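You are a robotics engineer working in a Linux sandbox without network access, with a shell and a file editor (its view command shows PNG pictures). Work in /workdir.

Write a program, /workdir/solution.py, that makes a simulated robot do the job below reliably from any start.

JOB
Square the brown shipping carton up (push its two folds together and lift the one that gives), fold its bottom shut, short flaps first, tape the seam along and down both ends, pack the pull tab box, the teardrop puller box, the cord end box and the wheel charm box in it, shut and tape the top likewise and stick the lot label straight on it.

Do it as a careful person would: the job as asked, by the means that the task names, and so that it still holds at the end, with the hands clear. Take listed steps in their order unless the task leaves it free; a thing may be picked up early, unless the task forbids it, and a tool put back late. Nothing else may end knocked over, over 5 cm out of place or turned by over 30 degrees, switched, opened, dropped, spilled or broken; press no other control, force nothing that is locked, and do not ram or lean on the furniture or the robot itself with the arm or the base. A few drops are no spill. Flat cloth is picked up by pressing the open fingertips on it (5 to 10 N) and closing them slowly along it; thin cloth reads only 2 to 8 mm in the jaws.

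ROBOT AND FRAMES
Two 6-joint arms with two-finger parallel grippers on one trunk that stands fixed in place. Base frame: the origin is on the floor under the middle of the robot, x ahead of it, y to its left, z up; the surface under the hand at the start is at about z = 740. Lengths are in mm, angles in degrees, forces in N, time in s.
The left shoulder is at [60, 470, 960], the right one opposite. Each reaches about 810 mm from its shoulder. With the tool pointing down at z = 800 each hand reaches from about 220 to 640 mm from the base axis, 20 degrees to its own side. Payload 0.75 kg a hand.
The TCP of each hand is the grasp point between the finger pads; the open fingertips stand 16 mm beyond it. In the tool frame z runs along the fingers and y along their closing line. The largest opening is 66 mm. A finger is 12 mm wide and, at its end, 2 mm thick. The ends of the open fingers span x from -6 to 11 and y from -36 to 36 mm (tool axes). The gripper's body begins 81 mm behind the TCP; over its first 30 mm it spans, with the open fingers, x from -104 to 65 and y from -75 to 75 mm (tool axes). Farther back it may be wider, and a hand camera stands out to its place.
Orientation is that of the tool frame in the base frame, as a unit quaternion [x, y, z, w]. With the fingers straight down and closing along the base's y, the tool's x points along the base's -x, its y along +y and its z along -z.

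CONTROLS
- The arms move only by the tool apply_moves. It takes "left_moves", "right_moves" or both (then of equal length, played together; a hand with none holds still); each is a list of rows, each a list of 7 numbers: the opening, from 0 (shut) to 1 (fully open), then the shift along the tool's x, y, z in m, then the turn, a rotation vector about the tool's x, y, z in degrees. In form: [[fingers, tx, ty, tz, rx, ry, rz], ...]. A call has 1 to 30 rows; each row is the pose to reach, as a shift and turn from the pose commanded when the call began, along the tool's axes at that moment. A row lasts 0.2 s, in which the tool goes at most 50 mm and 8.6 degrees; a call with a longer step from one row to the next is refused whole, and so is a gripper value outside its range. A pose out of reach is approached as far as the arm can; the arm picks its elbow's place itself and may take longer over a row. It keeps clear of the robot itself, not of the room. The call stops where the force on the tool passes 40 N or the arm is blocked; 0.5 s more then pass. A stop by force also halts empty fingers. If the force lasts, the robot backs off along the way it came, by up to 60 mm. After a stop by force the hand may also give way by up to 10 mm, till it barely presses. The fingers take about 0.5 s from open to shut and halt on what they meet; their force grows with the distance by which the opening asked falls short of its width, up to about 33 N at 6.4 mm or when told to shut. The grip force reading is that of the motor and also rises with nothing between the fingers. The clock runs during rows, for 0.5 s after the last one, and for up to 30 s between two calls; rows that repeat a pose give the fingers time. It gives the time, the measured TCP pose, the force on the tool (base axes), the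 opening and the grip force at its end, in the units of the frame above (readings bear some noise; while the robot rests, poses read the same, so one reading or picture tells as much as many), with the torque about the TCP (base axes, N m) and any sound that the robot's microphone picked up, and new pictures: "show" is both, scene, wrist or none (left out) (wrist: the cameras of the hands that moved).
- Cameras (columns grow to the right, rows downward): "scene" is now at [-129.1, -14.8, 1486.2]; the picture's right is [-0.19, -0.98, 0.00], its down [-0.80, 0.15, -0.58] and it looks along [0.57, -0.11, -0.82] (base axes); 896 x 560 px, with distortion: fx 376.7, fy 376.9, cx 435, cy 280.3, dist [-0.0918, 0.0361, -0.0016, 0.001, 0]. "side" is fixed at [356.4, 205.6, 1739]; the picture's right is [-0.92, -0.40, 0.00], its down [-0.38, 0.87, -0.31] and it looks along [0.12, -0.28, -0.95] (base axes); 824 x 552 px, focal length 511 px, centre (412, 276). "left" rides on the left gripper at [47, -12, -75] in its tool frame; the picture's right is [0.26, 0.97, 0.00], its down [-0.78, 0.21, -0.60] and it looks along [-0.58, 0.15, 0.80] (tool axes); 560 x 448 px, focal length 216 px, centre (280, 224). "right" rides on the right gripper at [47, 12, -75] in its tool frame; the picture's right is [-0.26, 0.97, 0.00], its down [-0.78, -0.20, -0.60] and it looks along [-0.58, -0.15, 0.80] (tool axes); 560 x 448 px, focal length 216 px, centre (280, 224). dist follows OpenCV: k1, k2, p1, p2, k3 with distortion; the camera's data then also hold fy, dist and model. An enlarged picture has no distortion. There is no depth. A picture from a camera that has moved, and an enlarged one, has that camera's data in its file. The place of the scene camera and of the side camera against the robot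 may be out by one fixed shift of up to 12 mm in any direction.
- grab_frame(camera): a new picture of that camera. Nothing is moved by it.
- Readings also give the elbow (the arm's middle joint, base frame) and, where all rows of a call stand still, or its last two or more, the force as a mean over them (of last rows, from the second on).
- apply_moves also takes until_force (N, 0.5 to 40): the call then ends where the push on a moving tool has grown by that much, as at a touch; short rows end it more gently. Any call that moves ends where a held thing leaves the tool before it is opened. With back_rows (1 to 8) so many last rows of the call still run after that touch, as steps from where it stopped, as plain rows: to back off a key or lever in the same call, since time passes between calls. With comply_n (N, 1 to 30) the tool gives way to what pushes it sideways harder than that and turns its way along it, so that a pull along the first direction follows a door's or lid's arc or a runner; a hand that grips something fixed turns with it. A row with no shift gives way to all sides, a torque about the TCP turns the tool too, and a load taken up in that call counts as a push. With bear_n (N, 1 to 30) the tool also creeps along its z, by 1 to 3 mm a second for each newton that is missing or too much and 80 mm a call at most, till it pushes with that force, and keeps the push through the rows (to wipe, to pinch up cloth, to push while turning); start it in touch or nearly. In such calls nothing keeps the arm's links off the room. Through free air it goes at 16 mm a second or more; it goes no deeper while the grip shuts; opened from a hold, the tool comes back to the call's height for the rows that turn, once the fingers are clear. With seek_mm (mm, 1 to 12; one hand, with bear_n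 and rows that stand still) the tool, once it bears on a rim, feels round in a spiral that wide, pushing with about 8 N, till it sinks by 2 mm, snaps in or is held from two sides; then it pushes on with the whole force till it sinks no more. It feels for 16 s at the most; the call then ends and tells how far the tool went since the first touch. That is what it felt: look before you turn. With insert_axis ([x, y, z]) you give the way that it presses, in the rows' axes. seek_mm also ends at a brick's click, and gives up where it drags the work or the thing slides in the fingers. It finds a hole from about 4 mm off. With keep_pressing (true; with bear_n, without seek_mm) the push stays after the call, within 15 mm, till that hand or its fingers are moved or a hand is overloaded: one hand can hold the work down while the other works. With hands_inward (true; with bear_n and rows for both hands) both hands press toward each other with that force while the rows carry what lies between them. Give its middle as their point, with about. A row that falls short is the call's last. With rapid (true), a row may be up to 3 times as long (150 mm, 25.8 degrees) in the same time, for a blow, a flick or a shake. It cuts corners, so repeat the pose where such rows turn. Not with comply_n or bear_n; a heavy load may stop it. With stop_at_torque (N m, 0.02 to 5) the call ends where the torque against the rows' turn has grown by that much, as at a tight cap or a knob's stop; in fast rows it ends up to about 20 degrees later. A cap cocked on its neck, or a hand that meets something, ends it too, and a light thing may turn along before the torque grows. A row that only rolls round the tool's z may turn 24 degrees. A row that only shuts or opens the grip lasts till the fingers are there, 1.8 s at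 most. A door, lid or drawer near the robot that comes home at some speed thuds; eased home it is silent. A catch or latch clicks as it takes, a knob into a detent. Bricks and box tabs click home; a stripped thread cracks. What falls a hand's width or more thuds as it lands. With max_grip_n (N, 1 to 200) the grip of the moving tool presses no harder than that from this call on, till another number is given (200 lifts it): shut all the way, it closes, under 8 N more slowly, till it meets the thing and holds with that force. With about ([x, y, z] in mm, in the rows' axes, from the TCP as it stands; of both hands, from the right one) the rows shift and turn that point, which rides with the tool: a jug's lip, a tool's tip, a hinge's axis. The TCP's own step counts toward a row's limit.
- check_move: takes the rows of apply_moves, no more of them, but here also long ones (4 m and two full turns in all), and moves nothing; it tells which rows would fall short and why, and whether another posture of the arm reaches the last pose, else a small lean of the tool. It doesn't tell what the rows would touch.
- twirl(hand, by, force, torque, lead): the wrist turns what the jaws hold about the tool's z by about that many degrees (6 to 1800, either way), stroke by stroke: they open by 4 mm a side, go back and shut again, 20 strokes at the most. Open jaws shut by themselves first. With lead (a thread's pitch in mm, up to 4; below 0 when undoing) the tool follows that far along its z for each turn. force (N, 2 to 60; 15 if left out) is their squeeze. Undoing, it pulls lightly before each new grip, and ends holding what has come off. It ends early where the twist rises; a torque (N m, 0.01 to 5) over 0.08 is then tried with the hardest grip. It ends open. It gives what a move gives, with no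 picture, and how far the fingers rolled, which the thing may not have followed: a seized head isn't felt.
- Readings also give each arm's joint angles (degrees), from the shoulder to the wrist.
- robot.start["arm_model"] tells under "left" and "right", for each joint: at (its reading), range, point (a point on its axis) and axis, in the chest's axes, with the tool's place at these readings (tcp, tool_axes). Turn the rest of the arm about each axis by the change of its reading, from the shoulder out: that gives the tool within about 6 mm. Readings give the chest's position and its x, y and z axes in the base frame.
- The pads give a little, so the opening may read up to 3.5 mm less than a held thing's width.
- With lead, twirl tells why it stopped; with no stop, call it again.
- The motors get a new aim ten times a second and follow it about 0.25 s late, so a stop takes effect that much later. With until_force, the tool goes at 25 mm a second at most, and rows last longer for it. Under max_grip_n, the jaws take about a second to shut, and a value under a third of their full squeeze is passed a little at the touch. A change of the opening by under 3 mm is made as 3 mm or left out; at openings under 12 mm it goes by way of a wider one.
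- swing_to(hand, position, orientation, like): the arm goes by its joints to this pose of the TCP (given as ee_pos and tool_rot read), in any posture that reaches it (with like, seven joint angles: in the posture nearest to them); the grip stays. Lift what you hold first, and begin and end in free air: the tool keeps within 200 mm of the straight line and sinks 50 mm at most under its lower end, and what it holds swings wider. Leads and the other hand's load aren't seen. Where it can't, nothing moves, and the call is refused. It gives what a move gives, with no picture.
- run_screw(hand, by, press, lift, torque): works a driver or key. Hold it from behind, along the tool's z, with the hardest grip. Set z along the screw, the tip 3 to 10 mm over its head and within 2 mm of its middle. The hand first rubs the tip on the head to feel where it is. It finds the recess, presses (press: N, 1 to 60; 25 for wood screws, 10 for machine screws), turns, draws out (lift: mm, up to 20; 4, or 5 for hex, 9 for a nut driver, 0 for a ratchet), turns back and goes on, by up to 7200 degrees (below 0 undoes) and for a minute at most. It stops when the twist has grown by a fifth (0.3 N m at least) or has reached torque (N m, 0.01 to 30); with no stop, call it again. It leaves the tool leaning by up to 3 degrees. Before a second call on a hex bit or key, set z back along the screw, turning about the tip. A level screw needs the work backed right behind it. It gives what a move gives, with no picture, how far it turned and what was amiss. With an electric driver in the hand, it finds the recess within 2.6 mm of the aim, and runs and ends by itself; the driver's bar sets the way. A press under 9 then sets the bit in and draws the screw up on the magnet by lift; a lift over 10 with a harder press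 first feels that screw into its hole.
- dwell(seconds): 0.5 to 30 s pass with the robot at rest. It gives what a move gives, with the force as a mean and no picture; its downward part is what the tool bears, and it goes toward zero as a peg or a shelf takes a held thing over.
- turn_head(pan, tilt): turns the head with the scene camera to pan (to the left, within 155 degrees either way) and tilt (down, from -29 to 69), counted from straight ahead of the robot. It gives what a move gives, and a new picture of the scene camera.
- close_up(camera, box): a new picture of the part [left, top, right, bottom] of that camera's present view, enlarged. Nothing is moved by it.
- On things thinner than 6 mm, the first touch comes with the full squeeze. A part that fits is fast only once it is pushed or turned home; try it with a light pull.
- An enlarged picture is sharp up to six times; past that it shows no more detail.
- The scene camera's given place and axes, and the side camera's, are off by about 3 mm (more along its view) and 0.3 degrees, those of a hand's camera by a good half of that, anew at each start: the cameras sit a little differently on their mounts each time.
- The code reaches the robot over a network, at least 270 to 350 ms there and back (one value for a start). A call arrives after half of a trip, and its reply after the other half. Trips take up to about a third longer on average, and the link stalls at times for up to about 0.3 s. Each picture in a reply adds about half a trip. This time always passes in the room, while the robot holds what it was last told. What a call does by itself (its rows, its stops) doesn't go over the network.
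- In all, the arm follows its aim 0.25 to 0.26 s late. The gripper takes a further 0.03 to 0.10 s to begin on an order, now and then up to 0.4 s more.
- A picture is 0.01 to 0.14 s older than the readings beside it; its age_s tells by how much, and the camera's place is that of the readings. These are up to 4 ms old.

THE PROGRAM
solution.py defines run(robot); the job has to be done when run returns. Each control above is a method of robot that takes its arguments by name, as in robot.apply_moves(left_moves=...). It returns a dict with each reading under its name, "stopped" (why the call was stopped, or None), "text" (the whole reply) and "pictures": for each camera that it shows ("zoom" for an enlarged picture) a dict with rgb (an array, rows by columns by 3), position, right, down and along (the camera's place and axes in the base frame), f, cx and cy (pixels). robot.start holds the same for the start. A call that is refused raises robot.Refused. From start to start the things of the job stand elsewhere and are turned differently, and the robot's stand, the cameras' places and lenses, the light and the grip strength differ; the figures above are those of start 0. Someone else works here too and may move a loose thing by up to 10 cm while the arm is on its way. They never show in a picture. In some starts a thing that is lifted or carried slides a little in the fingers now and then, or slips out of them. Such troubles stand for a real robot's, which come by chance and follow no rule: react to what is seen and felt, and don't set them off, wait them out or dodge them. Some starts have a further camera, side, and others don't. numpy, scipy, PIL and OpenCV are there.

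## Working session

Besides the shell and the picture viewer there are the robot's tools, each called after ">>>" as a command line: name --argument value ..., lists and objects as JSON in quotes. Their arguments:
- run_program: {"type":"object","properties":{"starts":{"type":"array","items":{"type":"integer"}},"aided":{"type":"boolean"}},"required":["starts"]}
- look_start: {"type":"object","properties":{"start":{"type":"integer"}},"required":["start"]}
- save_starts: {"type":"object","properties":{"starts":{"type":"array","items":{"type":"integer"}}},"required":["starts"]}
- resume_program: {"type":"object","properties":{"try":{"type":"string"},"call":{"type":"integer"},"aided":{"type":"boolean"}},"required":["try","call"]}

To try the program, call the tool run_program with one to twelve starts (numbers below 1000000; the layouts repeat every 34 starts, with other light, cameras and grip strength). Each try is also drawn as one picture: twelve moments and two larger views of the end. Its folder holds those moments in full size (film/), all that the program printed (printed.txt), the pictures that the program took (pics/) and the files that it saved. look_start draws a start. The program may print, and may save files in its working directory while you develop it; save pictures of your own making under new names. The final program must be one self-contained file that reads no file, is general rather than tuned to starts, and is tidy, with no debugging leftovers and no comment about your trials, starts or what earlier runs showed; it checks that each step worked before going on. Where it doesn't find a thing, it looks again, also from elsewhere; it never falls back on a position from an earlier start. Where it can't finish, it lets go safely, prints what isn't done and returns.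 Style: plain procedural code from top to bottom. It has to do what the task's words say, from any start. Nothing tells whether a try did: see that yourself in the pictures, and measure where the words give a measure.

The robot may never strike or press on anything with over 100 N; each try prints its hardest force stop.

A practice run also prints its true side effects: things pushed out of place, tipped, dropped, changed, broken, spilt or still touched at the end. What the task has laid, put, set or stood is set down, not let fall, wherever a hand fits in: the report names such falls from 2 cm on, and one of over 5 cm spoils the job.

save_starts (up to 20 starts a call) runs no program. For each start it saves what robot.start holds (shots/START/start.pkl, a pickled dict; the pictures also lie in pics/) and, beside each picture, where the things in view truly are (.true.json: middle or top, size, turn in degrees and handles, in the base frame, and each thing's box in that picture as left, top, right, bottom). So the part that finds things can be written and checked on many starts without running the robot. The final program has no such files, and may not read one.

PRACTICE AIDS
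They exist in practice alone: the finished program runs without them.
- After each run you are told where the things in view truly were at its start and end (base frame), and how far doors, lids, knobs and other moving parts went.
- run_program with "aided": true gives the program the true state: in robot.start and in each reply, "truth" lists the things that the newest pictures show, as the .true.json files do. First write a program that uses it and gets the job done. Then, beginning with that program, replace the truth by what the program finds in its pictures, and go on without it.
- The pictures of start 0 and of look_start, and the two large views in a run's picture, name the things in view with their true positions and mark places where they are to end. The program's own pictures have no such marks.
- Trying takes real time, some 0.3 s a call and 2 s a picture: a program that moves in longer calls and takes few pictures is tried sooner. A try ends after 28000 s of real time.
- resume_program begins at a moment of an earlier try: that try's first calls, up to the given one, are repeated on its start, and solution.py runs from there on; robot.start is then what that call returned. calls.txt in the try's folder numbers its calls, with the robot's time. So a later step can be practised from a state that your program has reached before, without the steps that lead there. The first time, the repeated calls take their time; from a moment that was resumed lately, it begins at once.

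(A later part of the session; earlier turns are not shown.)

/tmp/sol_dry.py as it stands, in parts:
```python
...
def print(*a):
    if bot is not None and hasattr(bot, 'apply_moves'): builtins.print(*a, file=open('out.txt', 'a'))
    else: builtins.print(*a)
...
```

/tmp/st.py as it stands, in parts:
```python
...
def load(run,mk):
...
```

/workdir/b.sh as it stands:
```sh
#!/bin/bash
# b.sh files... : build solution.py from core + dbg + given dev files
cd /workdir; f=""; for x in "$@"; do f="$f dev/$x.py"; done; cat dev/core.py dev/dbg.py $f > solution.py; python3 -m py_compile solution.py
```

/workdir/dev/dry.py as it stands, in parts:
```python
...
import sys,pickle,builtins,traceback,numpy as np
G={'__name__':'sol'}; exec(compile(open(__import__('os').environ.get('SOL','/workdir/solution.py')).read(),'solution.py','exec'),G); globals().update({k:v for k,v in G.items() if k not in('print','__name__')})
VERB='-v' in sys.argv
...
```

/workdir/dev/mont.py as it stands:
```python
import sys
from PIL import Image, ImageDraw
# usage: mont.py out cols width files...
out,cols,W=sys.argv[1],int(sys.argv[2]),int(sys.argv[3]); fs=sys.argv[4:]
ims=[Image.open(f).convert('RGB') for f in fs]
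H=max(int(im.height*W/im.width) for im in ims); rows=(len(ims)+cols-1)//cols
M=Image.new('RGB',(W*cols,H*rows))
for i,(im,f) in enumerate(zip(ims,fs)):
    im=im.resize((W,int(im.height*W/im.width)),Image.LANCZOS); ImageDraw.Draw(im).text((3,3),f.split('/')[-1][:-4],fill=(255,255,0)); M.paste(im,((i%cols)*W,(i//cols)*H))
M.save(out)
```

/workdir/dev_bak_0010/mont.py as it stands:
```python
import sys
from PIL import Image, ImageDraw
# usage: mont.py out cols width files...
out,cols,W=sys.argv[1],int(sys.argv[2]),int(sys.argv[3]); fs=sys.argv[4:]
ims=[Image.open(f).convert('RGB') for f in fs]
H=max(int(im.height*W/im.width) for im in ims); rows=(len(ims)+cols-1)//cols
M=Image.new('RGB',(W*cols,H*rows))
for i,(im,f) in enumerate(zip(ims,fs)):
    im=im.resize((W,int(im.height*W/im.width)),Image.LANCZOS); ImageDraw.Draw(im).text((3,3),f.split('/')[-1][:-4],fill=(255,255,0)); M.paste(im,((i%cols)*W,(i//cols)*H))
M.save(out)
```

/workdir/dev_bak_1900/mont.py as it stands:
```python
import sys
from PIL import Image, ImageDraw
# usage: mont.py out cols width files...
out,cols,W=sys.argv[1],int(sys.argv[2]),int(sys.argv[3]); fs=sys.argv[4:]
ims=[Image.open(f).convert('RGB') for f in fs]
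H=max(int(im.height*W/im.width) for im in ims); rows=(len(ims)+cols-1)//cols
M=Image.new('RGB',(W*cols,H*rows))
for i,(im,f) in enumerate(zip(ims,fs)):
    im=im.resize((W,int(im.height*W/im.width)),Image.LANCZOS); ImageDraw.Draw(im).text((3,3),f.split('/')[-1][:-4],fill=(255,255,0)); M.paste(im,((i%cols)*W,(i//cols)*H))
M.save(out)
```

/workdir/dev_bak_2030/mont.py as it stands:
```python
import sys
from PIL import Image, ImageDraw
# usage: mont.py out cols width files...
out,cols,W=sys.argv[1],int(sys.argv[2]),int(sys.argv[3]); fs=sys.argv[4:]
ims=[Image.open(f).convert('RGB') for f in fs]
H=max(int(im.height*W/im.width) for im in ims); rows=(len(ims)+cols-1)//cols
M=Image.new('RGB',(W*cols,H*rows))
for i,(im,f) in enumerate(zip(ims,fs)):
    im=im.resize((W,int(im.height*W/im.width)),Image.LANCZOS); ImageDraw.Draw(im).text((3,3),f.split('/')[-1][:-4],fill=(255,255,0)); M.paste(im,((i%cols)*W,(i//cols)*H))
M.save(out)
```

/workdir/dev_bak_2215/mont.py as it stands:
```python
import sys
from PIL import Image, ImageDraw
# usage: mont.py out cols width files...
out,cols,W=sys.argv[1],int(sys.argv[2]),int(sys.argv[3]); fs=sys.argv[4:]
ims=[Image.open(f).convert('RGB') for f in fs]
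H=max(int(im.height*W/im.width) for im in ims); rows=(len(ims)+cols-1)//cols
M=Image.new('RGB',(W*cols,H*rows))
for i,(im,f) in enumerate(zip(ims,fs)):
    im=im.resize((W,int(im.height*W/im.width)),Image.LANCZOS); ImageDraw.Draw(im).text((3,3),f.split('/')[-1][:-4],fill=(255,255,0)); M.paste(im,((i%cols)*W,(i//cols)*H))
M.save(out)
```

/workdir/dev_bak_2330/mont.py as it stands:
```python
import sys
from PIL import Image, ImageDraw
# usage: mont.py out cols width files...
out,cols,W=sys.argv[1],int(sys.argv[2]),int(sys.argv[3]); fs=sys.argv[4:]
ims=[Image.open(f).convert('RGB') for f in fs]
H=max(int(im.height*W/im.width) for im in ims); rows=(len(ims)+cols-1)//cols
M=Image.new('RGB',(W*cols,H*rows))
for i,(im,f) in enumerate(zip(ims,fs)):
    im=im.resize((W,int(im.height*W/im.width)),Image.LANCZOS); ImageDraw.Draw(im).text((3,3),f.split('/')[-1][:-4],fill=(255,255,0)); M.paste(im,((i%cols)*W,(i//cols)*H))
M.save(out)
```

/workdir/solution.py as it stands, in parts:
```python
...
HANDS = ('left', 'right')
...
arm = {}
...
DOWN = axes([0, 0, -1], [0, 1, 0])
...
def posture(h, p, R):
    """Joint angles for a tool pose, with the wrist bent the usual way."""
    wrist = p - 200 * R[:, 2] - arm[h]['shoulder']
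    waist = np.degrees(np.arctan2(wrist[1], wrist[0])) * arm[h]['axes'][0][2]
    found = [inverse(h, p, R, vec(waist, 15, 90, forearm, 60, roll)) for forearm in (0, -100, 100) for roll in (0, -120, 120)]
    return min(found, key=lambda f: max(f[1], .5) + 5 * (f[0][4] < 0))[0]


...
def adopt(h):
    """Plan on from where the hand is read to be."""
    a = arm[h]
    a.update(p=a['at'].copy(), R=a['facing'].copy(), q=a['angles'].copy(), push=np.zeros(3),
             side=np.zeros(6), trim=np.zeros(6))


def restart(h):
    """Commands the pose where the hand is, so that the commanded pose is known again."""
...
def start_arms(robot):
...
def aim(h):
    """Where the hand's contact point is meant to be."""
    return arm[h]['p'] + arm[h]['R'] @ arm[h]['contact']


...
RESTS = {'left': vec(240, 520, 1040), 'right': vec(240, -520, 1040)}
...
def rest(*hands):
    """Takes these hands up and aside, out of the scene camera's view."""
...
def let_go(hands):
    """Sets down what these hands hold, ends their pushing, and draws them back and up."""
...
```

```bash
cd /workdir && sed -n 1660,2061p solution.py
```

```text
    """Rolls along an end wall (1 left, -1 right), turning the hand toward it until the roller presses hard enough."""
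    way, stuck = -end * carton['s'], False
    for z in heights:
        for _ in range(9):
            go('right', [to(on(end * 123, 0, carton['top'] + z), gun_leaning(lean), push=5.5 * way), to()], step=5, turn=2.5)
            stuck |= heard('rip')
            require(np.linalg.norm(np.cross(lag('right'), way)) < 35, 'the tape gun was held up')
            missing = -lag('right') @ way / give('right', way) - (.3 if z == heights[0] else 1.1)
            if missing < 0 or arm['right']['width'] > 27.5 or z > -8:
                break
            require(abs(gun['slip'][5]) < 24, 'an end wall was not felt')
            pry(gun['slip'][5] + end * np.clip(4 * missing, 2, 5))
    require(stuck, 'the tape did not stick on an end wall')


def tape_seam():
    """Rolls one strip up the right end, along the seam and down the left end, and cuts it."""
    s, top = locate()[0], carton['top']

    def roll(x, lean, force):
        return to(on(x, 0, top + 12), gun_leaning(lean), push=force * (.12 * s - UP))

    go('right', gun_over(-172), step=25, turn=5)
    require(see_gun_in_hand() < 45, 'the tape gun slipped in the hand')
    pry(0)
    skew_gun()
    go('right', [to(on(-152, 0, top - 25), gun_leaning(92)), to(on(-140, 0, top - 54))], step=20)
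    settle('right')
    move(to(push=-3 * s - 15 * UP), to(on(-126, 0, top - 50)), step=5)
    tape_wall(-1, 92, (-46, -30, -14, -2))
    pry(0)
    move(to(push=-15 * UP), [to(on(-124, 0, top + 14), gun_leaning(92), push=SLACK), to(on(-120, 0, top + 28)), to(on(-102, 0, top + 28)), to()],
         step=5, turn=3)
    require(see_gun_in_hand() < 45, 'the tape gun slipped in the hand')
    pry(0)
    go('right', [to(on(-99, 0, top + 24), gun_leaning(91)), to()], step=5, turn=3)
    go('right', [to(on(-96, 0, top + 12)), roll(-92, 90, 5.5), to()], step=5)
    require(lag('right') @ s < 15, 'the tape gun was held up')
    go('right', roll(0, 90, 5.5), step=10)
    require(heard('rip'), 'the tape did not stick on the seam')
    away = rz(site['taping'][2] + 44)[:, 0]
    go('left', [to(push=SLACK), to(on(78, 15, top + 30)), to(on(73, 55, top + 30), leaning(-away, 58, np.cross(away, UP)), .35),
                to(on(69, 51, top + 4)), to(push=-12 * UP)], step=15)
    gun['skew'] = np.clip(20 - carton['yaw'], 0, 3.5)
    for x, lean, force in ((60, 62, 5), (92, 46, 4.7), (112, 44, 4.5), (124, 44, 4.5), (136, 44, 4.2)):
        go('right', roll(x, lean, force), step=8, turn=4)
        require(lag('right') @ s < 30, 'the tape gun was held up')
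    go('right', [to(on(138, 0, top), gun_leaning(42), push=SLACK), to(on(136, 0, top - 10), gun_leaning(36)), to()], step=5)
    settle('right', within=2)
    move(to(push=3 * s - 12 * UP), to(on(126, 0, top - 10)), step=2)
    tape_wall(1, 34, (-11, -30, -52))
    for lean in (45, 52, 58, 65, 72):
        go('right', [to(R=gun_leaning(lean)), to()], turn=3)
        if heard('snap'):
            break
    pry(0)
    move(to(push=-12 * UP), [to(on(126, 0, top - 52), gun_leaning(lean), push=SLACK), to(on(150, 0, top - 35), gun_leaning(65)),
                            to(on(150, -10, top + 50), gun_leaning(75))], step=15, turn=4)
    go('left', [to(push=SLACK), to(aim('left') + 40 * UP + 30 * away), to(on(200, 150, top + 100))])


def astray(turn):
    """Tells whether the carton stands too far from the place for taping, or turned against it by more than that."""
    off = carton['pose'] - site['taping']
    return np.linalg.norm(off[:2]) > 18 or abs(off[2]) > turn


def tape_up(home):
    """Tapes the shut carton where both arms reach, sets the gun down at home and looks at the seam."""
    if gun.get('has cut'):
        move_gun(home)
    else:
        locate()
        if astray(6) or not arm['left']['push'].any() or np.linalg.norm(aim('left') - on(75, 0, carton['top'])) > 30:
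            let_go(['left'])
            rest(*HANDS)
            for _ in range(3):
                if astray(4.5):
                    move_gun(home)
                    shift_carton(site['taping'])
            rest('right')
            hold_shut()
        take_gun()
        tape_seam()
        gun['has cut'] = True
        put_gun_down(home)
    rest(*HANDS)
    locate()
    gun['has cut'] = False
    require(taped_share(carton['top']) > .95, 'the tape does not cover the seam')
    require(ends_taped(), 'the tape does not go down both ends')


def taped_share(top):
    """The share of a seam at that height that shows tape."""
    seam = vec([on(x, y, top) for x in range(-104, 105, 4) for y in (-8, 8)])
    view = look('scene', seam)
    return sample(view, hue(view, 'orange'), seam).mean()


def ends_taped():
    """Looks with both hands' cameras whether the tape, browner than the card beside it, goes down the end walls."""
    top, browner = carton['top'], []
    move(*[gaze(h, on(end * 235, -10, top + 85), on(end * 114, 0, top - 25)) for h, end in zip(HANDS, (1, -1))])
    for h, end in zip(HANDS, (1, -1)):
        view = look(h, vec([on(end * 114, y, top - z) for y in (-70, 70) for z in (0, 90)]), 10)
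        for z in range(12, 37, 6):
            lane, beside = (sample(view, view['warm'] + view['red'], [on(end * 113, y + middle, top - z) for y in range(-10, 11, 2)])
                            for middle in (0, 46))
            browner.append(np.median(lane) - np.median(beside))
    rest(*HANDS)
    return min(browner) > .12


# ---------------------------------------------------------------- carrying the carton

def clasp(pose, z, roll, gap=1, squeeze=0):
    """Way points at which the open fingertips of both hands point at the carton's end walls, as far as the left wrist turns."""
    s, c = stand_at(pose)
    lean, turn = 90 - 12 * cosd(roll), rz(min(0, 22 - pose[2])) @ rot(-s * roll)
    return [to(on(end * (HALF_LENGTH + gap), 0, z), turn @ leaning(-end * s, lean, -end * c), 1, -end * squeeze * s)
            for end in (1, -1)]


def clasped(pose, z, roll):
    return clasp(pose, z, roll, squeeze=10)


def both(legs, **options):
    return move(*map(list, zip(*legs)), **options)


def take_carton(z, roll):
    """Clasps the carton by its end walls and gives its pose."""
    locate()
    pose = carton['pose']
    for h in HANDS:
        arm[h]['contact'] = TIP
    move(*[via(h, *way[:3]) for h, way in zip(HANDS, clasp(pose, 970, roll, 50))])
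    both([clasp(pose, z + 30, roll, 25), clasp(pose, z, roll, 14)])
    settle(*HANDS, within=2, tries=2)
    both([clasp(pose, z, roll)] + [clasped(pose, z, roll)] * 2, step=6)
    return pose


def leave_carton(pose, z, roll):
    both([clasped(pose, z - 6, roll)] * 2, step=5)
    both([clasp(pose, z - 3, roll), clasp(pose, z + 2, roll, 15)], step=6)
    both([clasp(pose, z + 40, roll, 30), clasp(pose, 980, roll, 50)])


def turn_over(goal):
    """Lifts the carton between both hands, rolls it half a turn and sets it down at the goal."""
    start = take_carton(838, -15)
    both([clasped(start, 885, -15)] + [clasped(between(start, goal, f), 900, -15) for f in (1 / 3, 2 / 3, 1)], step=15, turn=4)
    both([clasped(goal, 900, roll) for roll in (30, 75, 120, 165)], turn=6)
    both([clasped(goal, 825, 165)], step=12)
    leave_carton(goal, 811, 165)
    rest(*HANDS)
    locate()
    require(taped_share(BOTTOM) < .5, 'the carton was not turned over')
    carton.update(top=TOP, bent={})
    locate()


def shift_carton(goal):
    """Carries the standing carton to the goal, barely off the table."""
    z, roll = (821, 160) if carton['top'] == TOP else (838, -15)
    start = take_carton(z, roll)
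    both([clasped(between(start, goal, f), z + 8, roll) for f in (0, 1 / 3, 2 / 3, 1)], step=12, turn=3)
    leave_carton(goal, z, roll)
    locate()


# ---------------------------------------------------------------- packing and labelling

# For each box in turn: its place along the seam, the level that it stands on, and the tilt that keeps the hand off the flaps.
PACKING = (70, 748, 22), (0, 744, 0), (70, 782, 22), (0, 778, 0)


def in_carton(name):
    """Looks into the carton with the left hand's camera for a box."""
    arm['left']['contact'] = TIP
    go('left', to(vec(*aim('left')[:2], max(aim('left')[2], 955))))
    go('left', via('left', on(25, -45, 965), rz(carton['yaw']) @ ry(-20) @ DOWN, 1) + [to()])
    inside = at(carton['pose'], block((-72, 72), (-107, 107), (TABLE + 8, TOP)))
    view = look('left', inside, 0)
    if BOXES[name]:
        return (hue(view, BOXES[name]) & cover(view, [inside])).sum() > 600 * (view['f'] / 280) ** 2
    return any(spot_rectangle(view, (90, 52), z, carton['pose'], 80, range(0, 180, 4)) is not None for z in (816, 780))


def pack_box(name, s, floor, tilt):
    if name not in seen and in_carton(name):
        return
    if crowds_carton(find(name)):
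        shift_carton(site['taping'])
        rest('right')
    park_box(name)
    if moved(carton['pose'], site['packing']) > 60:
        shift_carton(site['packing'])
        rest('right')
    take_box(name, 20, 195)
    del seen[name]
    locate()
    place = shifted(carton['pose'], 0, s)
    put_box(place, floor, 955, 20, 20, tilt)
    require(in_carton(name), f'the {name} is not in the carton')


def label_grip(ahead):
    return axes(ahead * cosd(24) - UP * sind(24), -UP)


def take_label():
    """Pinches the label's free end, which tips up into the slanted jaws as they rise, and peels it off the feeder."""
    def grip(pose, back, up):
        return at(pose, [-53 - back, 0, LABEL_LEVEL + up]), label_grip(rz(pose[2])[:, 0])

    arm['left']['contact'] = PAD
    pose = hover('label', 'left', lambda pose: grip(pose, 74, 70), .6)
    go('left', to(*grip(pose, 39, 10)))
    settle('left')
    go('left', to(*grip(pose, 0, 0)), step=8)
    settle('left')
    go('left', SHUT_JAWS)
    go('left', [to(*grip(pose, 0, 12)), to(), to()], step=6)
    require(arm['left']['width'] < 2.5, 'the label was not gripped')
    arm['left']['holds'] = 'label'
    go('left', [to(*grip(pose, back, up)) for back, up in ((15, 25), (30, 50), (50, 90), (50, 120))], step=6)


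def label_in_hand(plane):
    """Looks how the label, which droops in two bends, has slipped in the left fingers: its shift and turn in their plane."""
    def thirds(slip):
        ends = np.cumsum([vec(-6, 0, 0)] + [38 * ry(droop)[:, 0] for droop in (0, slip[3], slip[3] + slip[4])], axis=0)
        return [at(slip, [end + [0, y, 0] for end in ends[i:i + 2] for y in (-38, 38)]) @ plane.T + point('left') for i in range(3)]

    guess = vec(4, 0, 0, 14, 5)
    view = look('scene', np.vstack(thirds(guess)), 45)
    bright = np.percentile(view['light'][cover(view, thirds(guess))], 80)
    white = ~hue(view, 'card') & (view['light'] > .75 * bright)
    if white[cover(view, thirds(guess))].mean() < .2:
        arm['left']['holds'] = None
        raise Trouble('the label is not in the hand')
    view['light'] = np.minimum(view['light'], .55 * bright)
    slip, share = outline_pose(view, white, thirds, guess, [15, 15, 15, 3, 3])
    return (slip if share > .5 else guess)[:3]


def dab(x, stay=False):
    """Presses the right fingertips on the label, there along the seam."""
    go('right', [to(on(x, 32, TOP + 14)), to(on(x, 32, TOP + 1)), to(push=-5 * UP), to()]
       + [to(push=SLACK), to(on(x, 32, TOP + 14))] * (not stay), step=7)


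def lay_label():
    """Lays the label along the far flap, free end first, and dabs it down."""
    go('left', via('left', on(40, -20, TOP + 130), label_grip(-carton['s'])))
    s, c = locate()
    a, plane = arm['left'], rz(carton['yaw'] - 90) @ ry(24)
    arm['right']['contact'] = TIP
    move(to(on(40, -48, TOP + 92), label_grip(-s)), via('right', on(-130, 10, TOP + 110), leaning(s, 35, -c), .7))
    settle('left')
    slip = label_in_hand(plane)
    a['contact'] = PAD + a['R'].T @ plane @ [*slip[:2], 0]
    go('left', to(on(36, 32, TOP + 90), rot(-slip[2] * plane[:, 2]) @ a['R']), step=15, turn=4)
    settle('left')
    go('left', [to(on(x, 32, TOP + z)) for x, z in ((32, 72), (34, 60), (38, 45), (42, 30), (45, 18), (47, 12), (47, 12))], step=5)
    go('right', to(on(-48, 32, TOP + 40)))
    dab(-46)
    dab(-20, stay=True)
    a['holds'] = None
    go('left', [to(aim('left') + 4 * UP, g=.2), to(), to(), to(aim('left') + 40 * s + 8 * UP)], step=5)
    go('left', to(on(200, 80, TOP + 100)))
    go('right', [to(push=SLACK), to(aim('right') + 14 * UP)], step=7)


def label_on_carton():
    """The label's turn against the seam, or None if it is not on the carton."""
    rest(*HANDS)
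    locate()
    place = shifted(carton['pose'], 32, 0) + [0, 0, 90]
    found = spot_rectangle(look('scene', square(place, 110), 50), (114, 76), TOP, place, 36, place[2] + np.arange(-32, 33, 4))
    return None if found is None else found[2] - place[2]


def label_carton():
    """Moves the carton where the feeder leaves room, sticks the label on it and presses that down all along."""
    if not arm['left']['holds'] and label_on_carton() is None:
        if apart(outline(carton['pose'], (-78, 78), (-114, 114)), outline(seen['label'], (-300, -50), (-72, 0))) < 0:
            shift_carton(vec(site['taping'][0], min(seen['label'][1] - 198, -110), 6))
            rest('right')
        take_label()
    if arm['left']['holds']:
        lay_label()
        places = 3, 26, 48
    else:
        arm['right']['contact'] = TIP
        go('right', via('right', on(-46, 32, TOP + 70), leaning(carton['s'], 35, -carton['c']), .7))
        places = -46, -20, 3, 26, 48
    for x in places:
        dab(x)
    turn = label_on_carton()
    require(turn is not None, 'the label is not on the carton')
    require(abs(turn) < 6, 'the label is not straight')


# ---------------------------------------------------------------- the job

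def let_go(hands):
    """Sets down what these hands hold, ends their pushing, and draws them back and up."""
    for h in hands:
        a = arm[h]
        for _ in range(5):
            try:
                if a['holds'] == 'tape gun':
                    put_gun_down(seen['tape gun'])
                elif a['holds']:
                    feel({h: -UP}, reach=250)
                a.update(holds=None, load=0.0)
                break
            except (Trouble, bot.Refused) as trouble:
                print(f'Setting down was held up, as {trouble}.')
    for ahead in (0, 22, 45):
        ways = {}
        for h in hands:
            a = arm[h]
            back = aim(h) - 45 * a['R'][:, 2] + [ahead, 0, 10]
            opening = min(1, a['width'] / 66 + .2) if a['width'] > .5 and a['holds'] != 'tape gun' else None
            ways[h] = [to(push=SLACK), to(), to(g=opening), to(), to(), to(back), to(vec(*back[:2], max(back[2], 1000)))]
            if aim(h)[2] > 1000:
                ways[h] = ways[h][:5]
        try:
            move(**ways, step=20, max_grip_n=200)
            break
        except (Trouble, bot.Refused) as trouble:
            print(f'The hands were held up, as {trouble}.')
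    for h in hands:
        restart(h)
        if arm[h]['holds'] != 'tape gun':
            arm[h]['holds'] = None


def attempt(step, *arguments, hands=HANDS, tries=3):
    """Runs a step; where it goes wrong, these hands let go and it is run again."""
    for left in reversed(range(tries)):
        try:
            return step(*arguments)
        except (Trouble, bot.Refused) as trouble:
            if not left:
                raise
            print(f'Trying again, as {trouble}.')
            let_go([h for h in hands if arm[h]['holds'] != 'label'])
            require(arm['right']['holds'] != 'tape gun', 'the tape gun could not be set down')


def get_ready(robot):
    """Takes the arms over, calibrates them, finds the things and clears the middle of the table."""
    start_arms(robot)
    for h in HANDS:
        mount_eye(h, robot.start['pictures'][h])
        restart(h)
    rest(*HANDS)
    mount_eye('scene', bot.turn_head(pan=-7, tilt=52)['pictures']['scene'])
    attempt(calibrate)
    survey()
    park_boxes()


def run(robot):
    todo = ['square the carton', 'shut its bottom', 'tape its bottom', 'pack the boxes', 'shut its top', 'tape its top',
            'stick the label on']
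    try:
        get_ready(robot)

        attempt(square_carton, tries=4)
        attempt(stand_carton_up, site['standing'])
        todo.remove('square the carton')

        attempt(shut_flaps, site['taping'] + [5, -11, -3])
        todo.remove('shut its bottom')
        attempt(tape_up, seen['tape gun'], hands=['right'], tries=5)
        todo.remove('tape its bottom')

        attempt(turn_over, site['packing'])
        for name, place in zip(BOXES, PACKING):
            attempt(pack_box, name, *place, tries=5)
        todo.remove('pack the boxes')

        attempt(shift_carton, site['taping'])
        attempt(shut_flaps, site['taping'])
        todo.remove('shut its top')
        attempt(tape_up, site['gun'], hands=['right'], tries=5)
        attempt(move_gun, site['gun'])
        todo.remove('tape its top')

        attempt(label_carton)
        print('The carton is packed, taped and labelled.')
    except Exception as trouble:
        print(f'Stopped, as {trouble}. Not done: {", ".join(todo)}.')
        let_go(HANDS)
```

```bash
cd /workdir && cat runs/110_start130/pics/721_zoom.json | head -c 700; echo; cat > /tmp/tails.py <<'E'
import sys,glob,cv2,json,numpy as np
run=sys.argv[1]
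rows=[]
for d in sorted(glob.glob(f'runs/{run}_start*')):
    js=sorted(glob.glob(d+'/pics/*_zoom.json'),key=lambda f:int(f.split('/')[-1].split('_')[0]))
    info=[(f,json.load(open(f))) for f in js]
    tiles=[]
    for (f,a),(g,b) in zip(info,info[1:]):
        pa,pb=np.array(a['position']),np.array(b['position'])
        na,nb=[int(x.split('/')[-1].split('_')[0]) for x in (f,g)]
        if nb==na+1 and pa[0]>100 and pb[0]>100 and 470<np.linalg.norm(pa-pb)<640 and abs(pa[2]-pb[2])<25 and na>200:
            for x in (f,g):
                im=cv2.resize(cv2.imread(x[:-5]+'.png'),(200,150),interpolation=cv2.INTER_AREA)
                cv2.putText(im,d[-3:]+':'+x.split('/')[-1][:3],(2,14),0,.45,(255,255,255),1)
                tiles.append(im)
    print(d,len(tiles))
    tiles=tiles[:2]+tiles[-2:]
    while len(tiles)<4: tiles.append(np.zeros((150,200,3),np.uint8))
    rows.append(np.hstack(tiles))
if len(rows)%2: rows.append(rows[0]*0)
cv2.imwrite('v/tails.png',np.vstack([np.hstack(rows[i:i+2]) for i in range(0,len(rows),2)]))
E
python3 /tmp/tails.py 110
```

```text
{"position": [-125.1, -10.0, 1489.9], "right": [-0.1203, -0.9927, 0.0], "down": [-0.7831, 0.0949, -0.6146], "along": [0.6102, -0.074, -0.7888], "f": 992.1, "cx": 428.2, "cy": 248.0, "age_s": 0.031}
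runs/110_start121 4
runs/110_start122 4
runs/110_start123 4
runs/110_start124 4
runs/110_start125 4
runs/110_start126 4
runs/110_start127 4
runs/110_start128 4
runs/110_start129 4
runs/110_start130 4
runs/110_start131 4
runs/110_start132 4
```

View /workdir/v/tails.png

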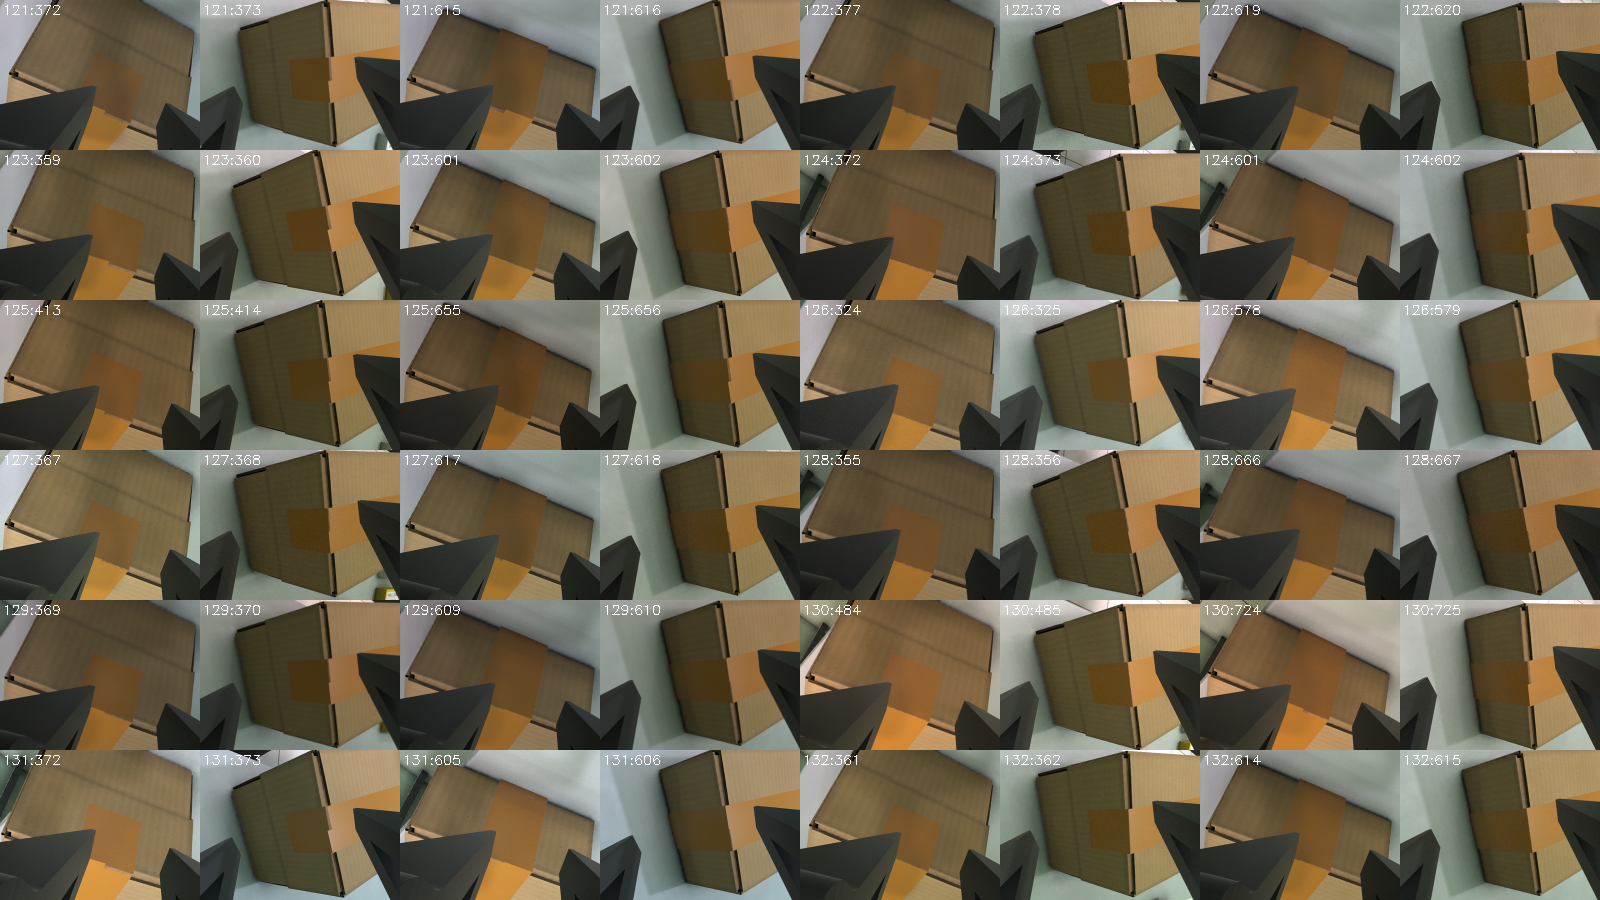

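```bash
cd /workdir && head -3 runs/110_start130/calls.txt | cut -c1-250; grep -n -i -E "stop|left the|reach|refus|thud" runs/110_start130/calls.txt | cut -c1-260 | head -20
```

```text
1 1.0 s swing_to
2 2.1 s swing_to
3 3.3 s apply_moves
```

```bash
cd /workdir && sed -n 325,440p runs/110_start130/calls.txt | awk '{printf "%s:%s:%s  ",$1,$2,substr($4,1,5)}'; echo; ls runs/110_start130/pics | grep png | awk -F_ '$1>330 && $1<450' | tr '\n' ' '
```

```text
325:695.1:apply  326:697.0:apply  327:701.7:apply  328:702.3:close  329:702.9:close  330:703.5:close  331:704.2:close  332:705.5:apply  333:712.6:apply  334:714.3:apply  335:714.8:close  336:716.3:apply  337:717.7:apply  338:719.1:apply  339:720.4:apply  340:723.5:apply  341:727.7:apply  342:729.3:apply  343:732.4:apply  344:733.7:apply  345:737.1:apply  346:737.5:close  347:738.1:close  348:745.3:apply  349:747.2:apply  350:749.7:apply  351:751.6:apply  352:753.5:apply  353:755.6:apply  354:757.5:apply  355:758.0:close  356:759.3:apply  357:764.7:apply  358:765.1:close  359:766.6:apply  360:773.8:apply  361:775.3:apply  362:777.6:apply  363:778.0:close  364:778.7:close  365:779.4:close  366:780.0:close  367:781.5:apply  368:785.8:apply  369:786.2:close  370:787.8:apply  371:789.1:apply  372:790.4:apply  373:791.7:apply  374:794.9:apply  375:800.6:apply  376:805.1:apply  377:805.5:close  378:806.2:close  379:810.7:apply  380:811.1:close  381:813.8:apply  382:815.1:apply  383:816.4:apply  384:817.7:apply  385:819.3:apply  386:820.8:apply  387:822.5:apply  388:824.2:apply  389:825.9:apply  390:827.5:apply  391:829.4:apply  392:831.3:apply  393:833.0:apply  394:837.1:apply  395:837.5:close  396:839.1:apply  397:841.2:apply  398:844.2:apply  399:849.1:apply  400:851.7:apply  401:853.6:apply  402:855.2:apply  403:856.5:apply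  404:857.8:apply  405:860.1:apply  406:861.4:apply  407:862.8:apply  408:864.1:apply  409:866.0:apply  410:867.5:apply  411:869.5:apply  412:871.4:apply  413:873.1:apply  414:874.7:apply  415:876.2:apply  416:878.1:apply  417:880.2:apply  418:882.2:apply  419:886.3:apply  420:889.2:apply  421:893.3:apply  422:897.9:apply  423:898.2:close  424:902.6:apply  425:908.8:apply  426:910.6:apply  427:913.8:apply  428:915.1:apply  429:920.6:apply  430:921.0:close  431:922.0:close  432:927.0:apply  433:927.5:close  434:928.1:close  435:929.4:apply  436:934.1:apply  437:934.5:close  438:941.6:apply  439:943.6:apply  440:946.0:apply  
332_zoom.png 333_zoom.png 335_zoom.png 342_zoom.png 357_zoom.png 364_zoom.png 365_zoom.png 366_zoom.png 367_zoom.png 368_zoom.png 374_zoom.png 375_zoom.png 376_zoom.png 377_zoom.png 382_zoom.png 393_zoom.png 394_zoom.png 403_zoom.png 406_zoom.png 411_zoom.png 412_zoom.png 413_zoom.png 414_zoom.png 417_zoom.png 426_zoom.png 427_zoom.png 429_zoom.png 445_zoom.png 
```

```bash
cd /workdir && grep -n swing runs/110_start130/calls.txt | awk '{printf "%s:%s ",$1,$2}'; echo; tail -1 runs/110_start130/calls.txt; for r in 121 122 123 124 126 127 129 131 132; do grep -c swing runs/110_start$r/calls.txt; done | tr '\n' ' '
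```

```text
1:1:1.0 2:2:2.1 34:34:73.0 35:35:74.1 293:293:629.4 294:294:630.5 296:296:635.7 299:299:640.9 302:302:647.1 303:303:648.3 305:305:652.1 306:306:653.3 308:308:656.6 309:309:657.7 311:311:661.6 314:314:665.4 
704 1525.4 s close_up
6 6 4 4 4 8 6 4 8 
```

```bash
cd /workdir && sed -n 280,322p runs/110_start130/calls.txt | awk '{printf "%s:%s:%s  ",$1,$2,substr($4,1,5)}'; echo; ls runs/110_start130/pics | grep png | awk -F_ '$1>295 && $1<380' | tr '\n' ' '; cat r.sh | head -30
```

```text
280:600.6:apply  281:600.9:close  282:602.6:apply  283:603.9:apply  284:605.1:apply  285:608.4:apply  286:614.1:apply  287:618.7:apply  288:619.1:close  289:620.0:close  290:624.7:apply  291:625.1:close  292:628.3:apply  293:629.4:swing  294:630.5:swing  295:634.5:apply  296:635.7:swing  297:636.1:close  298:639.7:apply  299:640.9:swing  300:642.1:apply  301:646.0:apply  302:647.1:swing  303:648.3:swing  304:650.9:apply  305:652.1:swing  306:653.3:swing  307:655.5:apply  308:656.6:swing  309:657.7:swing  310:660.4:apply  311:661.6:swing  312:661.9:close  313:664.3:apply  314:665.4:swing  315:666.5:apply  316:673.7:apply  317:675.8:apply  318:676.2:close  319:676.8:close  320:677.4:close  321:678.1:close  322:678.8:close  
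299_zoom.png 309_zoom.png 317_zoom.png 318_zoom.png 319_zoom.png 320_zoom.png 321_zoom.png 324_zoom.png 332_zoom.png 333_zoom.png 335_zoom.png 342_zoom.png 357_zoom.png 364_zoom.png 365_zoom.png 366_zoom.png 367_zoom.png 368_zoom.png 374_zoom.png 375_zoom.png 376_zoom.png 377_zoom.png #!/bin/bash
# r.sh [UNTIL=stage] run:mark ... : build solution.py for resumes at these marks; prints the call numbers
cd /workdir
python3 - "$@" > dev/_state.py <<'P'
import sys,glob,json
S=[]
for a in sys.argv[1:]:
    if '=' in a: print('%s=%r'%tuple(a.split('='))); continue
    run,mk=a.split(':'); d=sorted(glob.glob(f'/workdir/runs/{run}*'),key=len)[0]
    L=[l for l in open(d+'/marks.txt') if l.split()[0]==mk][-1]; st=json.loads(L.split(' ',1)[1]); S.append(st)
    print(d.split('/')[-1],[l.strip() for l in open(d+'/calls.txt') if 'dwell' in l and abs(float(l.split()[1])-st['time'])<.6],file=sys.stderr)
print('STATES=%r'%S)
P
./b.sh _state vision find steps prep main tail
```

```bash
cd /workdir && P=runs/110_start130/pics; python3 dev/mont.py v/a.png 4 400 $P/332_zoom.png $P/335_zoom.png $P/342_zoom.png $P/357_zoom.png $P/364_zoom.png $P/365_zoom.png $P/367_zoom.png $P/368_zoom.png
```

```text
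(no output)
```

View /workdir/v/a.png

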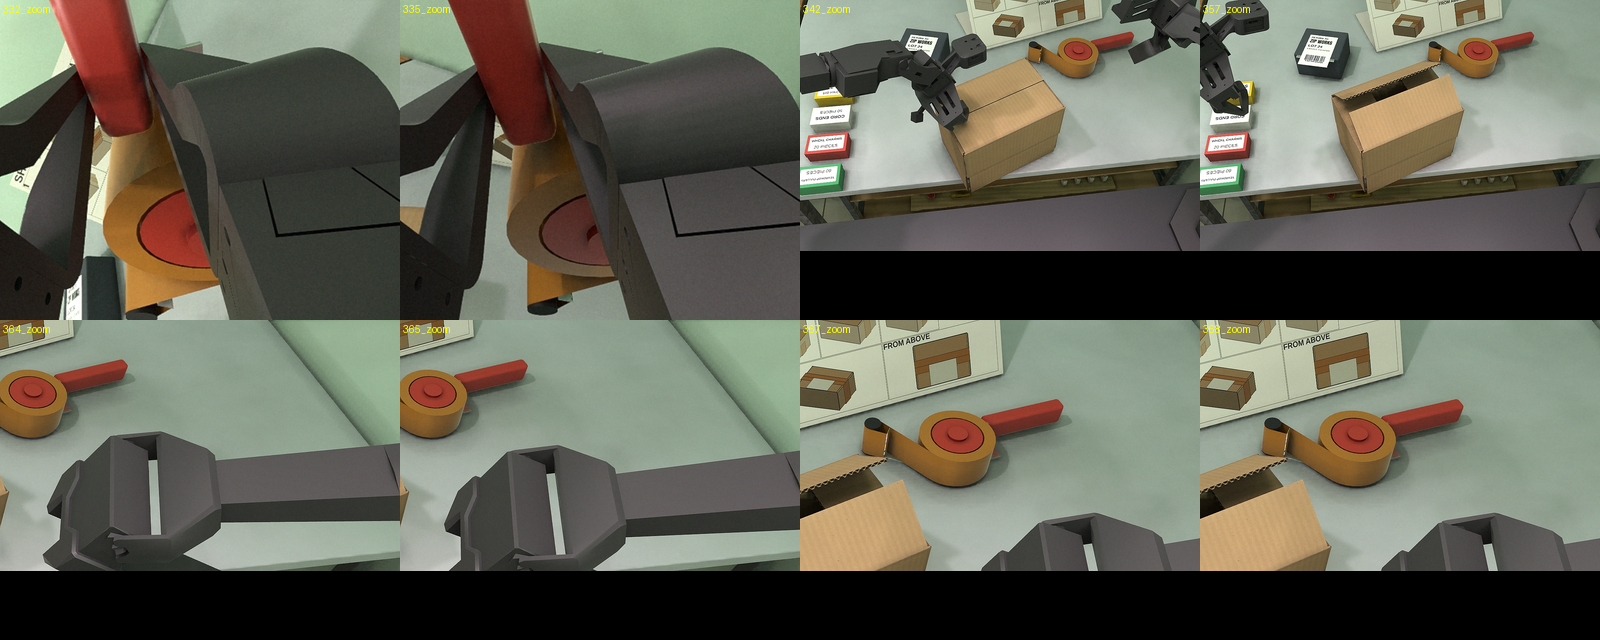

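```bash
cd /workdir && cat > /tmp/exp.py <<'E'
src=open('/workdir/final_0100.py').read()
src=src[:src.index('def run(robot):')]+'''
def run(robot):
    start_arms(robot)
    for h in HANDS:
        arm[h]['sent'] = arm[h]['read']; adopt(h)
        print(h, np.round(aim(h)), np.round(arm[h]['angles']), np.round(arm[h]['R'][:,2],2), arm[h]['range'].round().tolist())
    for h in HANDS:
        restart(h)
    orig = robot.apply_moves
    class Spy:
        Refused = robot.Refused
        def __getattr__(self, k): return getattr(robot, k)
        def apply_moves(self, **kw):
            r = orig(**kw)
            print('  rows', {k: len(v) for k, v in kw.items() if 'moves' in k}, [np.round(r[h+'_ee_pos']).tolist() for h in HANDS], [np.round(r[h+'_joint angles']).tolist() for h in HANDS])
            if r['stopped'] or 'reach' in r['text']:
                print([l for l in r['text'].splitlines() if 'reach' in l or 'stop' in l.lower()])
            return r
    global bot
    bot = Spy()
    for k in range(3):
        try:
            for h in HANDS:
                print(h, 'goal', np.round(posture(h, RESTS[h] - DOWN @ arm[h]['contact'], DOWN)), 'from', np.round(arm[h]['q']))
            rest(*HANDS)
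            print('rested'); break
        except Trouble as t:
            print('trouble', t)
            let_go(['right'])
'''
open('/workdir/solution.py','w').write(src)
E
python3 /tmp/exp.py
```

```text
(no output)
```

>>> resume_program --try "110_start130" --call 299

```text
start 130: the program ran to its end; ended at 655 s after 5 calls; force stops 0; side effects: none; picture: runs/111_start130/film.png
truly, at the start (base frame, mm): brown shipping carton middle [471.0, -109.0, 742.0], turned -63.0 degrees; pull tab box middle [404.0, 72.0, 757.0], turned 35.0 degrees; brown shipping carton inside top [435.0, -128.0, 818.0], turned -63.0 degrees; teardrop puller box middle [372.0, 194.0, 757.0], turned 41.0 degrees; cord end box middle [528.0, 76.0, 757.0], turned -180.0 degrees; wheel charm box middle [521.0, 168.0, 757.0], turned 6.0 degrees; lot label middle [640.0, 75.0, 815.0], turned -107.0 degrees; brown shipping carton left bottom flap middle [383.0, -115.0, 748.0], turned to 0.0 degrees (shut 90.0, open 0.0); brown shipping carton front bottom flap middle [396.0, -148.0, 742.0], turned to 0.0 degrees (shut 90.0, open 0.0); brown shipping carton left wall middle [454.0, -78.0, 748.0], turned to 2.0 degrees (shut 90.0, open 0.0); brown shipping carton back bottom flap middle [465.0, -281.0, 751.0], turned to 0.0 degrees (shut 90.0, open 0.0); brown shipping carton left top flap middle [525.0, -41.0, 748.0], turned to 0.0 degrees (shut 90.0, open 0.0); brown shipping carton front top flap middle [545.0, -71.0, 742.0], turned to 0.0 degrees (shut 90.0, open 0.0); brown shipping carton back wall middle [539.0, -242.0, 751.0], turned to 178.0 degrees (shut 90.0, open 0.0); label feeder middle [664.0, 68.0, 777.0], turned -107.0 degrees
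truly, at the end (base frame, mm): brown shipping carton middle [290.0, -117.0, 861.0], turned -70.0 degrees; pull tab box middle [565.0, 294.0, 757.0], turned -90.0 degrees; brown shipping carton inside top [362.0, -90.0, 901.0], turned -70.0 degrees; teardrop puller box middle [316.0, 296.0, 757.0], turned 90.0 degrees; cord end box middle [482.0, 292.0, 757.0], turned 90.0 degrees; wheel charm box middle [400.0, 290.0, 757.0], turned -90.0 degrees; lot label middle [640.0, 75.0, 815.0], turned -107.0 degrees; brown shipping carton right wall middle [401.0, -196.0, 861.0], turned to 88.6 degrees (shut 90.0, open 0.0); brown shipping carton right bottom flap middle [389.0, -160.0, 904.0], turned to 88.2 degrees (shut 90.0, open 0.0); brown shipping carton front bottom flap middle [318.0, -106.0, 931.0], turned to 52.1 degrees (shut 90.0, open 0.0); brown shipping carton right top flap middle [401.0, -196.0, 782.0], turned to -0.0 degrees (shut 90.0, open 0.0)
truly, parts that move: brown shipping carton left bottom flap turns from 90 (shut) to 0 (open) degrees: 0 at the start, 0 to 90 on the way, 88.1 at the end; brown shipping carton front bottom flap turns from 90 (shut) to 0 (open) degrees: 0 at the start, -3.5 to 90.3 on the way, 52.1 at the end; brown shipping carton left wall turns from 90 (shut) to 0 (open) degrees: 2 at the start, 2 to 134.1 on the way, 88.6 at the end; brown shipping carton back bottom flap turns from 90 (shut) to 0 (open) degrees: 0 at the start, -8.9 to 90.3 on the way, 53.2 at the end; brown shipping carton left top flap turns from 90 (shut) to 0 (open) degrees: 0 at the start, 0 to 1.5 on the way, 1.5 at the end; brown shipping carton front top flap turns from 90 (shut) to 0 (open) degrees: 0 at the start, 0 to 2.5 on the way, 1.3 at the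 end; brown shipping carton back wall turns from 90 (shut) to 0 (open) degrees: 178 at the start, 45.9 to 178 on the way, 91.4 at the end; brown shipping carton back top flap turns from 90 (shut) to 0 (open) degrees: 0 at the start, 0 to 1.3 on the way, 1.1 at the end
left [ 324.   -3. 1003.] [60. 18. 78.  2. 58. -7.] [ 0.2  -0.4  -0.89] [[-175.0, -104.0, 2.0, -175.0, -105.0, -175.0], [175.0, 70.0, 178.0, 175.0, 126.0, 175.0]]
right [ 387. -249. 1185.] [  42.  -31.  137. -144.   25.  -36.] [0.88 0.46 0.08] [[-175.0, -104.0, 2.0, -175.0, -105.0, -175.0], [175.0, 70.0, 178.0, 175.0, 126.0, 175.0]]
left goal [-15. -32. 120.  -0.  92. -15.] from [60. 18. 78.  2. 58. -7.]
right goal [-15. -32. 120.  -0.  92. -15.] from [  42.  -31.  137. -144.   25.  -36.]
  rows {'left_moves': 1, 'right_moves': 1} [[322.0, 1.0, 1019.0], [373.0, -256.0, 1182.0]] [[60.0, 18.0, 0.0, 78.0, 2.0, 57.0, -7.0], [42.0, -31.0, 0.0, 137.0, -144.0, 25.0, -35.0]]
  rows {'left_moves': 30, 'right_moves': 30} [[264.0, 379.0, 1048.0], [255.0, -482.0, 1072.0]] [[24.0, -30.0, 0.0, 121.0, 0.0, 83.0, -13.0], [14.0, -42.0, 0.0, 125.0, -17.0, 84.0, -18.0]]
  rows {'left_moves': 10, 'right_moves': 10} [[243.0, 521.0, 1056.0], [242.0, -520.0, 1056.0]] [[-15.0, -32.0, 0.0, 120.0, -0.0, 92.0, -16.0], [-15.0, -32.0, 0.0, 120.0, 0.0, 92.0, -15.0]]
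rested
```

```bash
cd /workdir && cp final_0100.py solution.py && cmp solution.py runs/110_start121/solution.py
```

```text
(no output)
```

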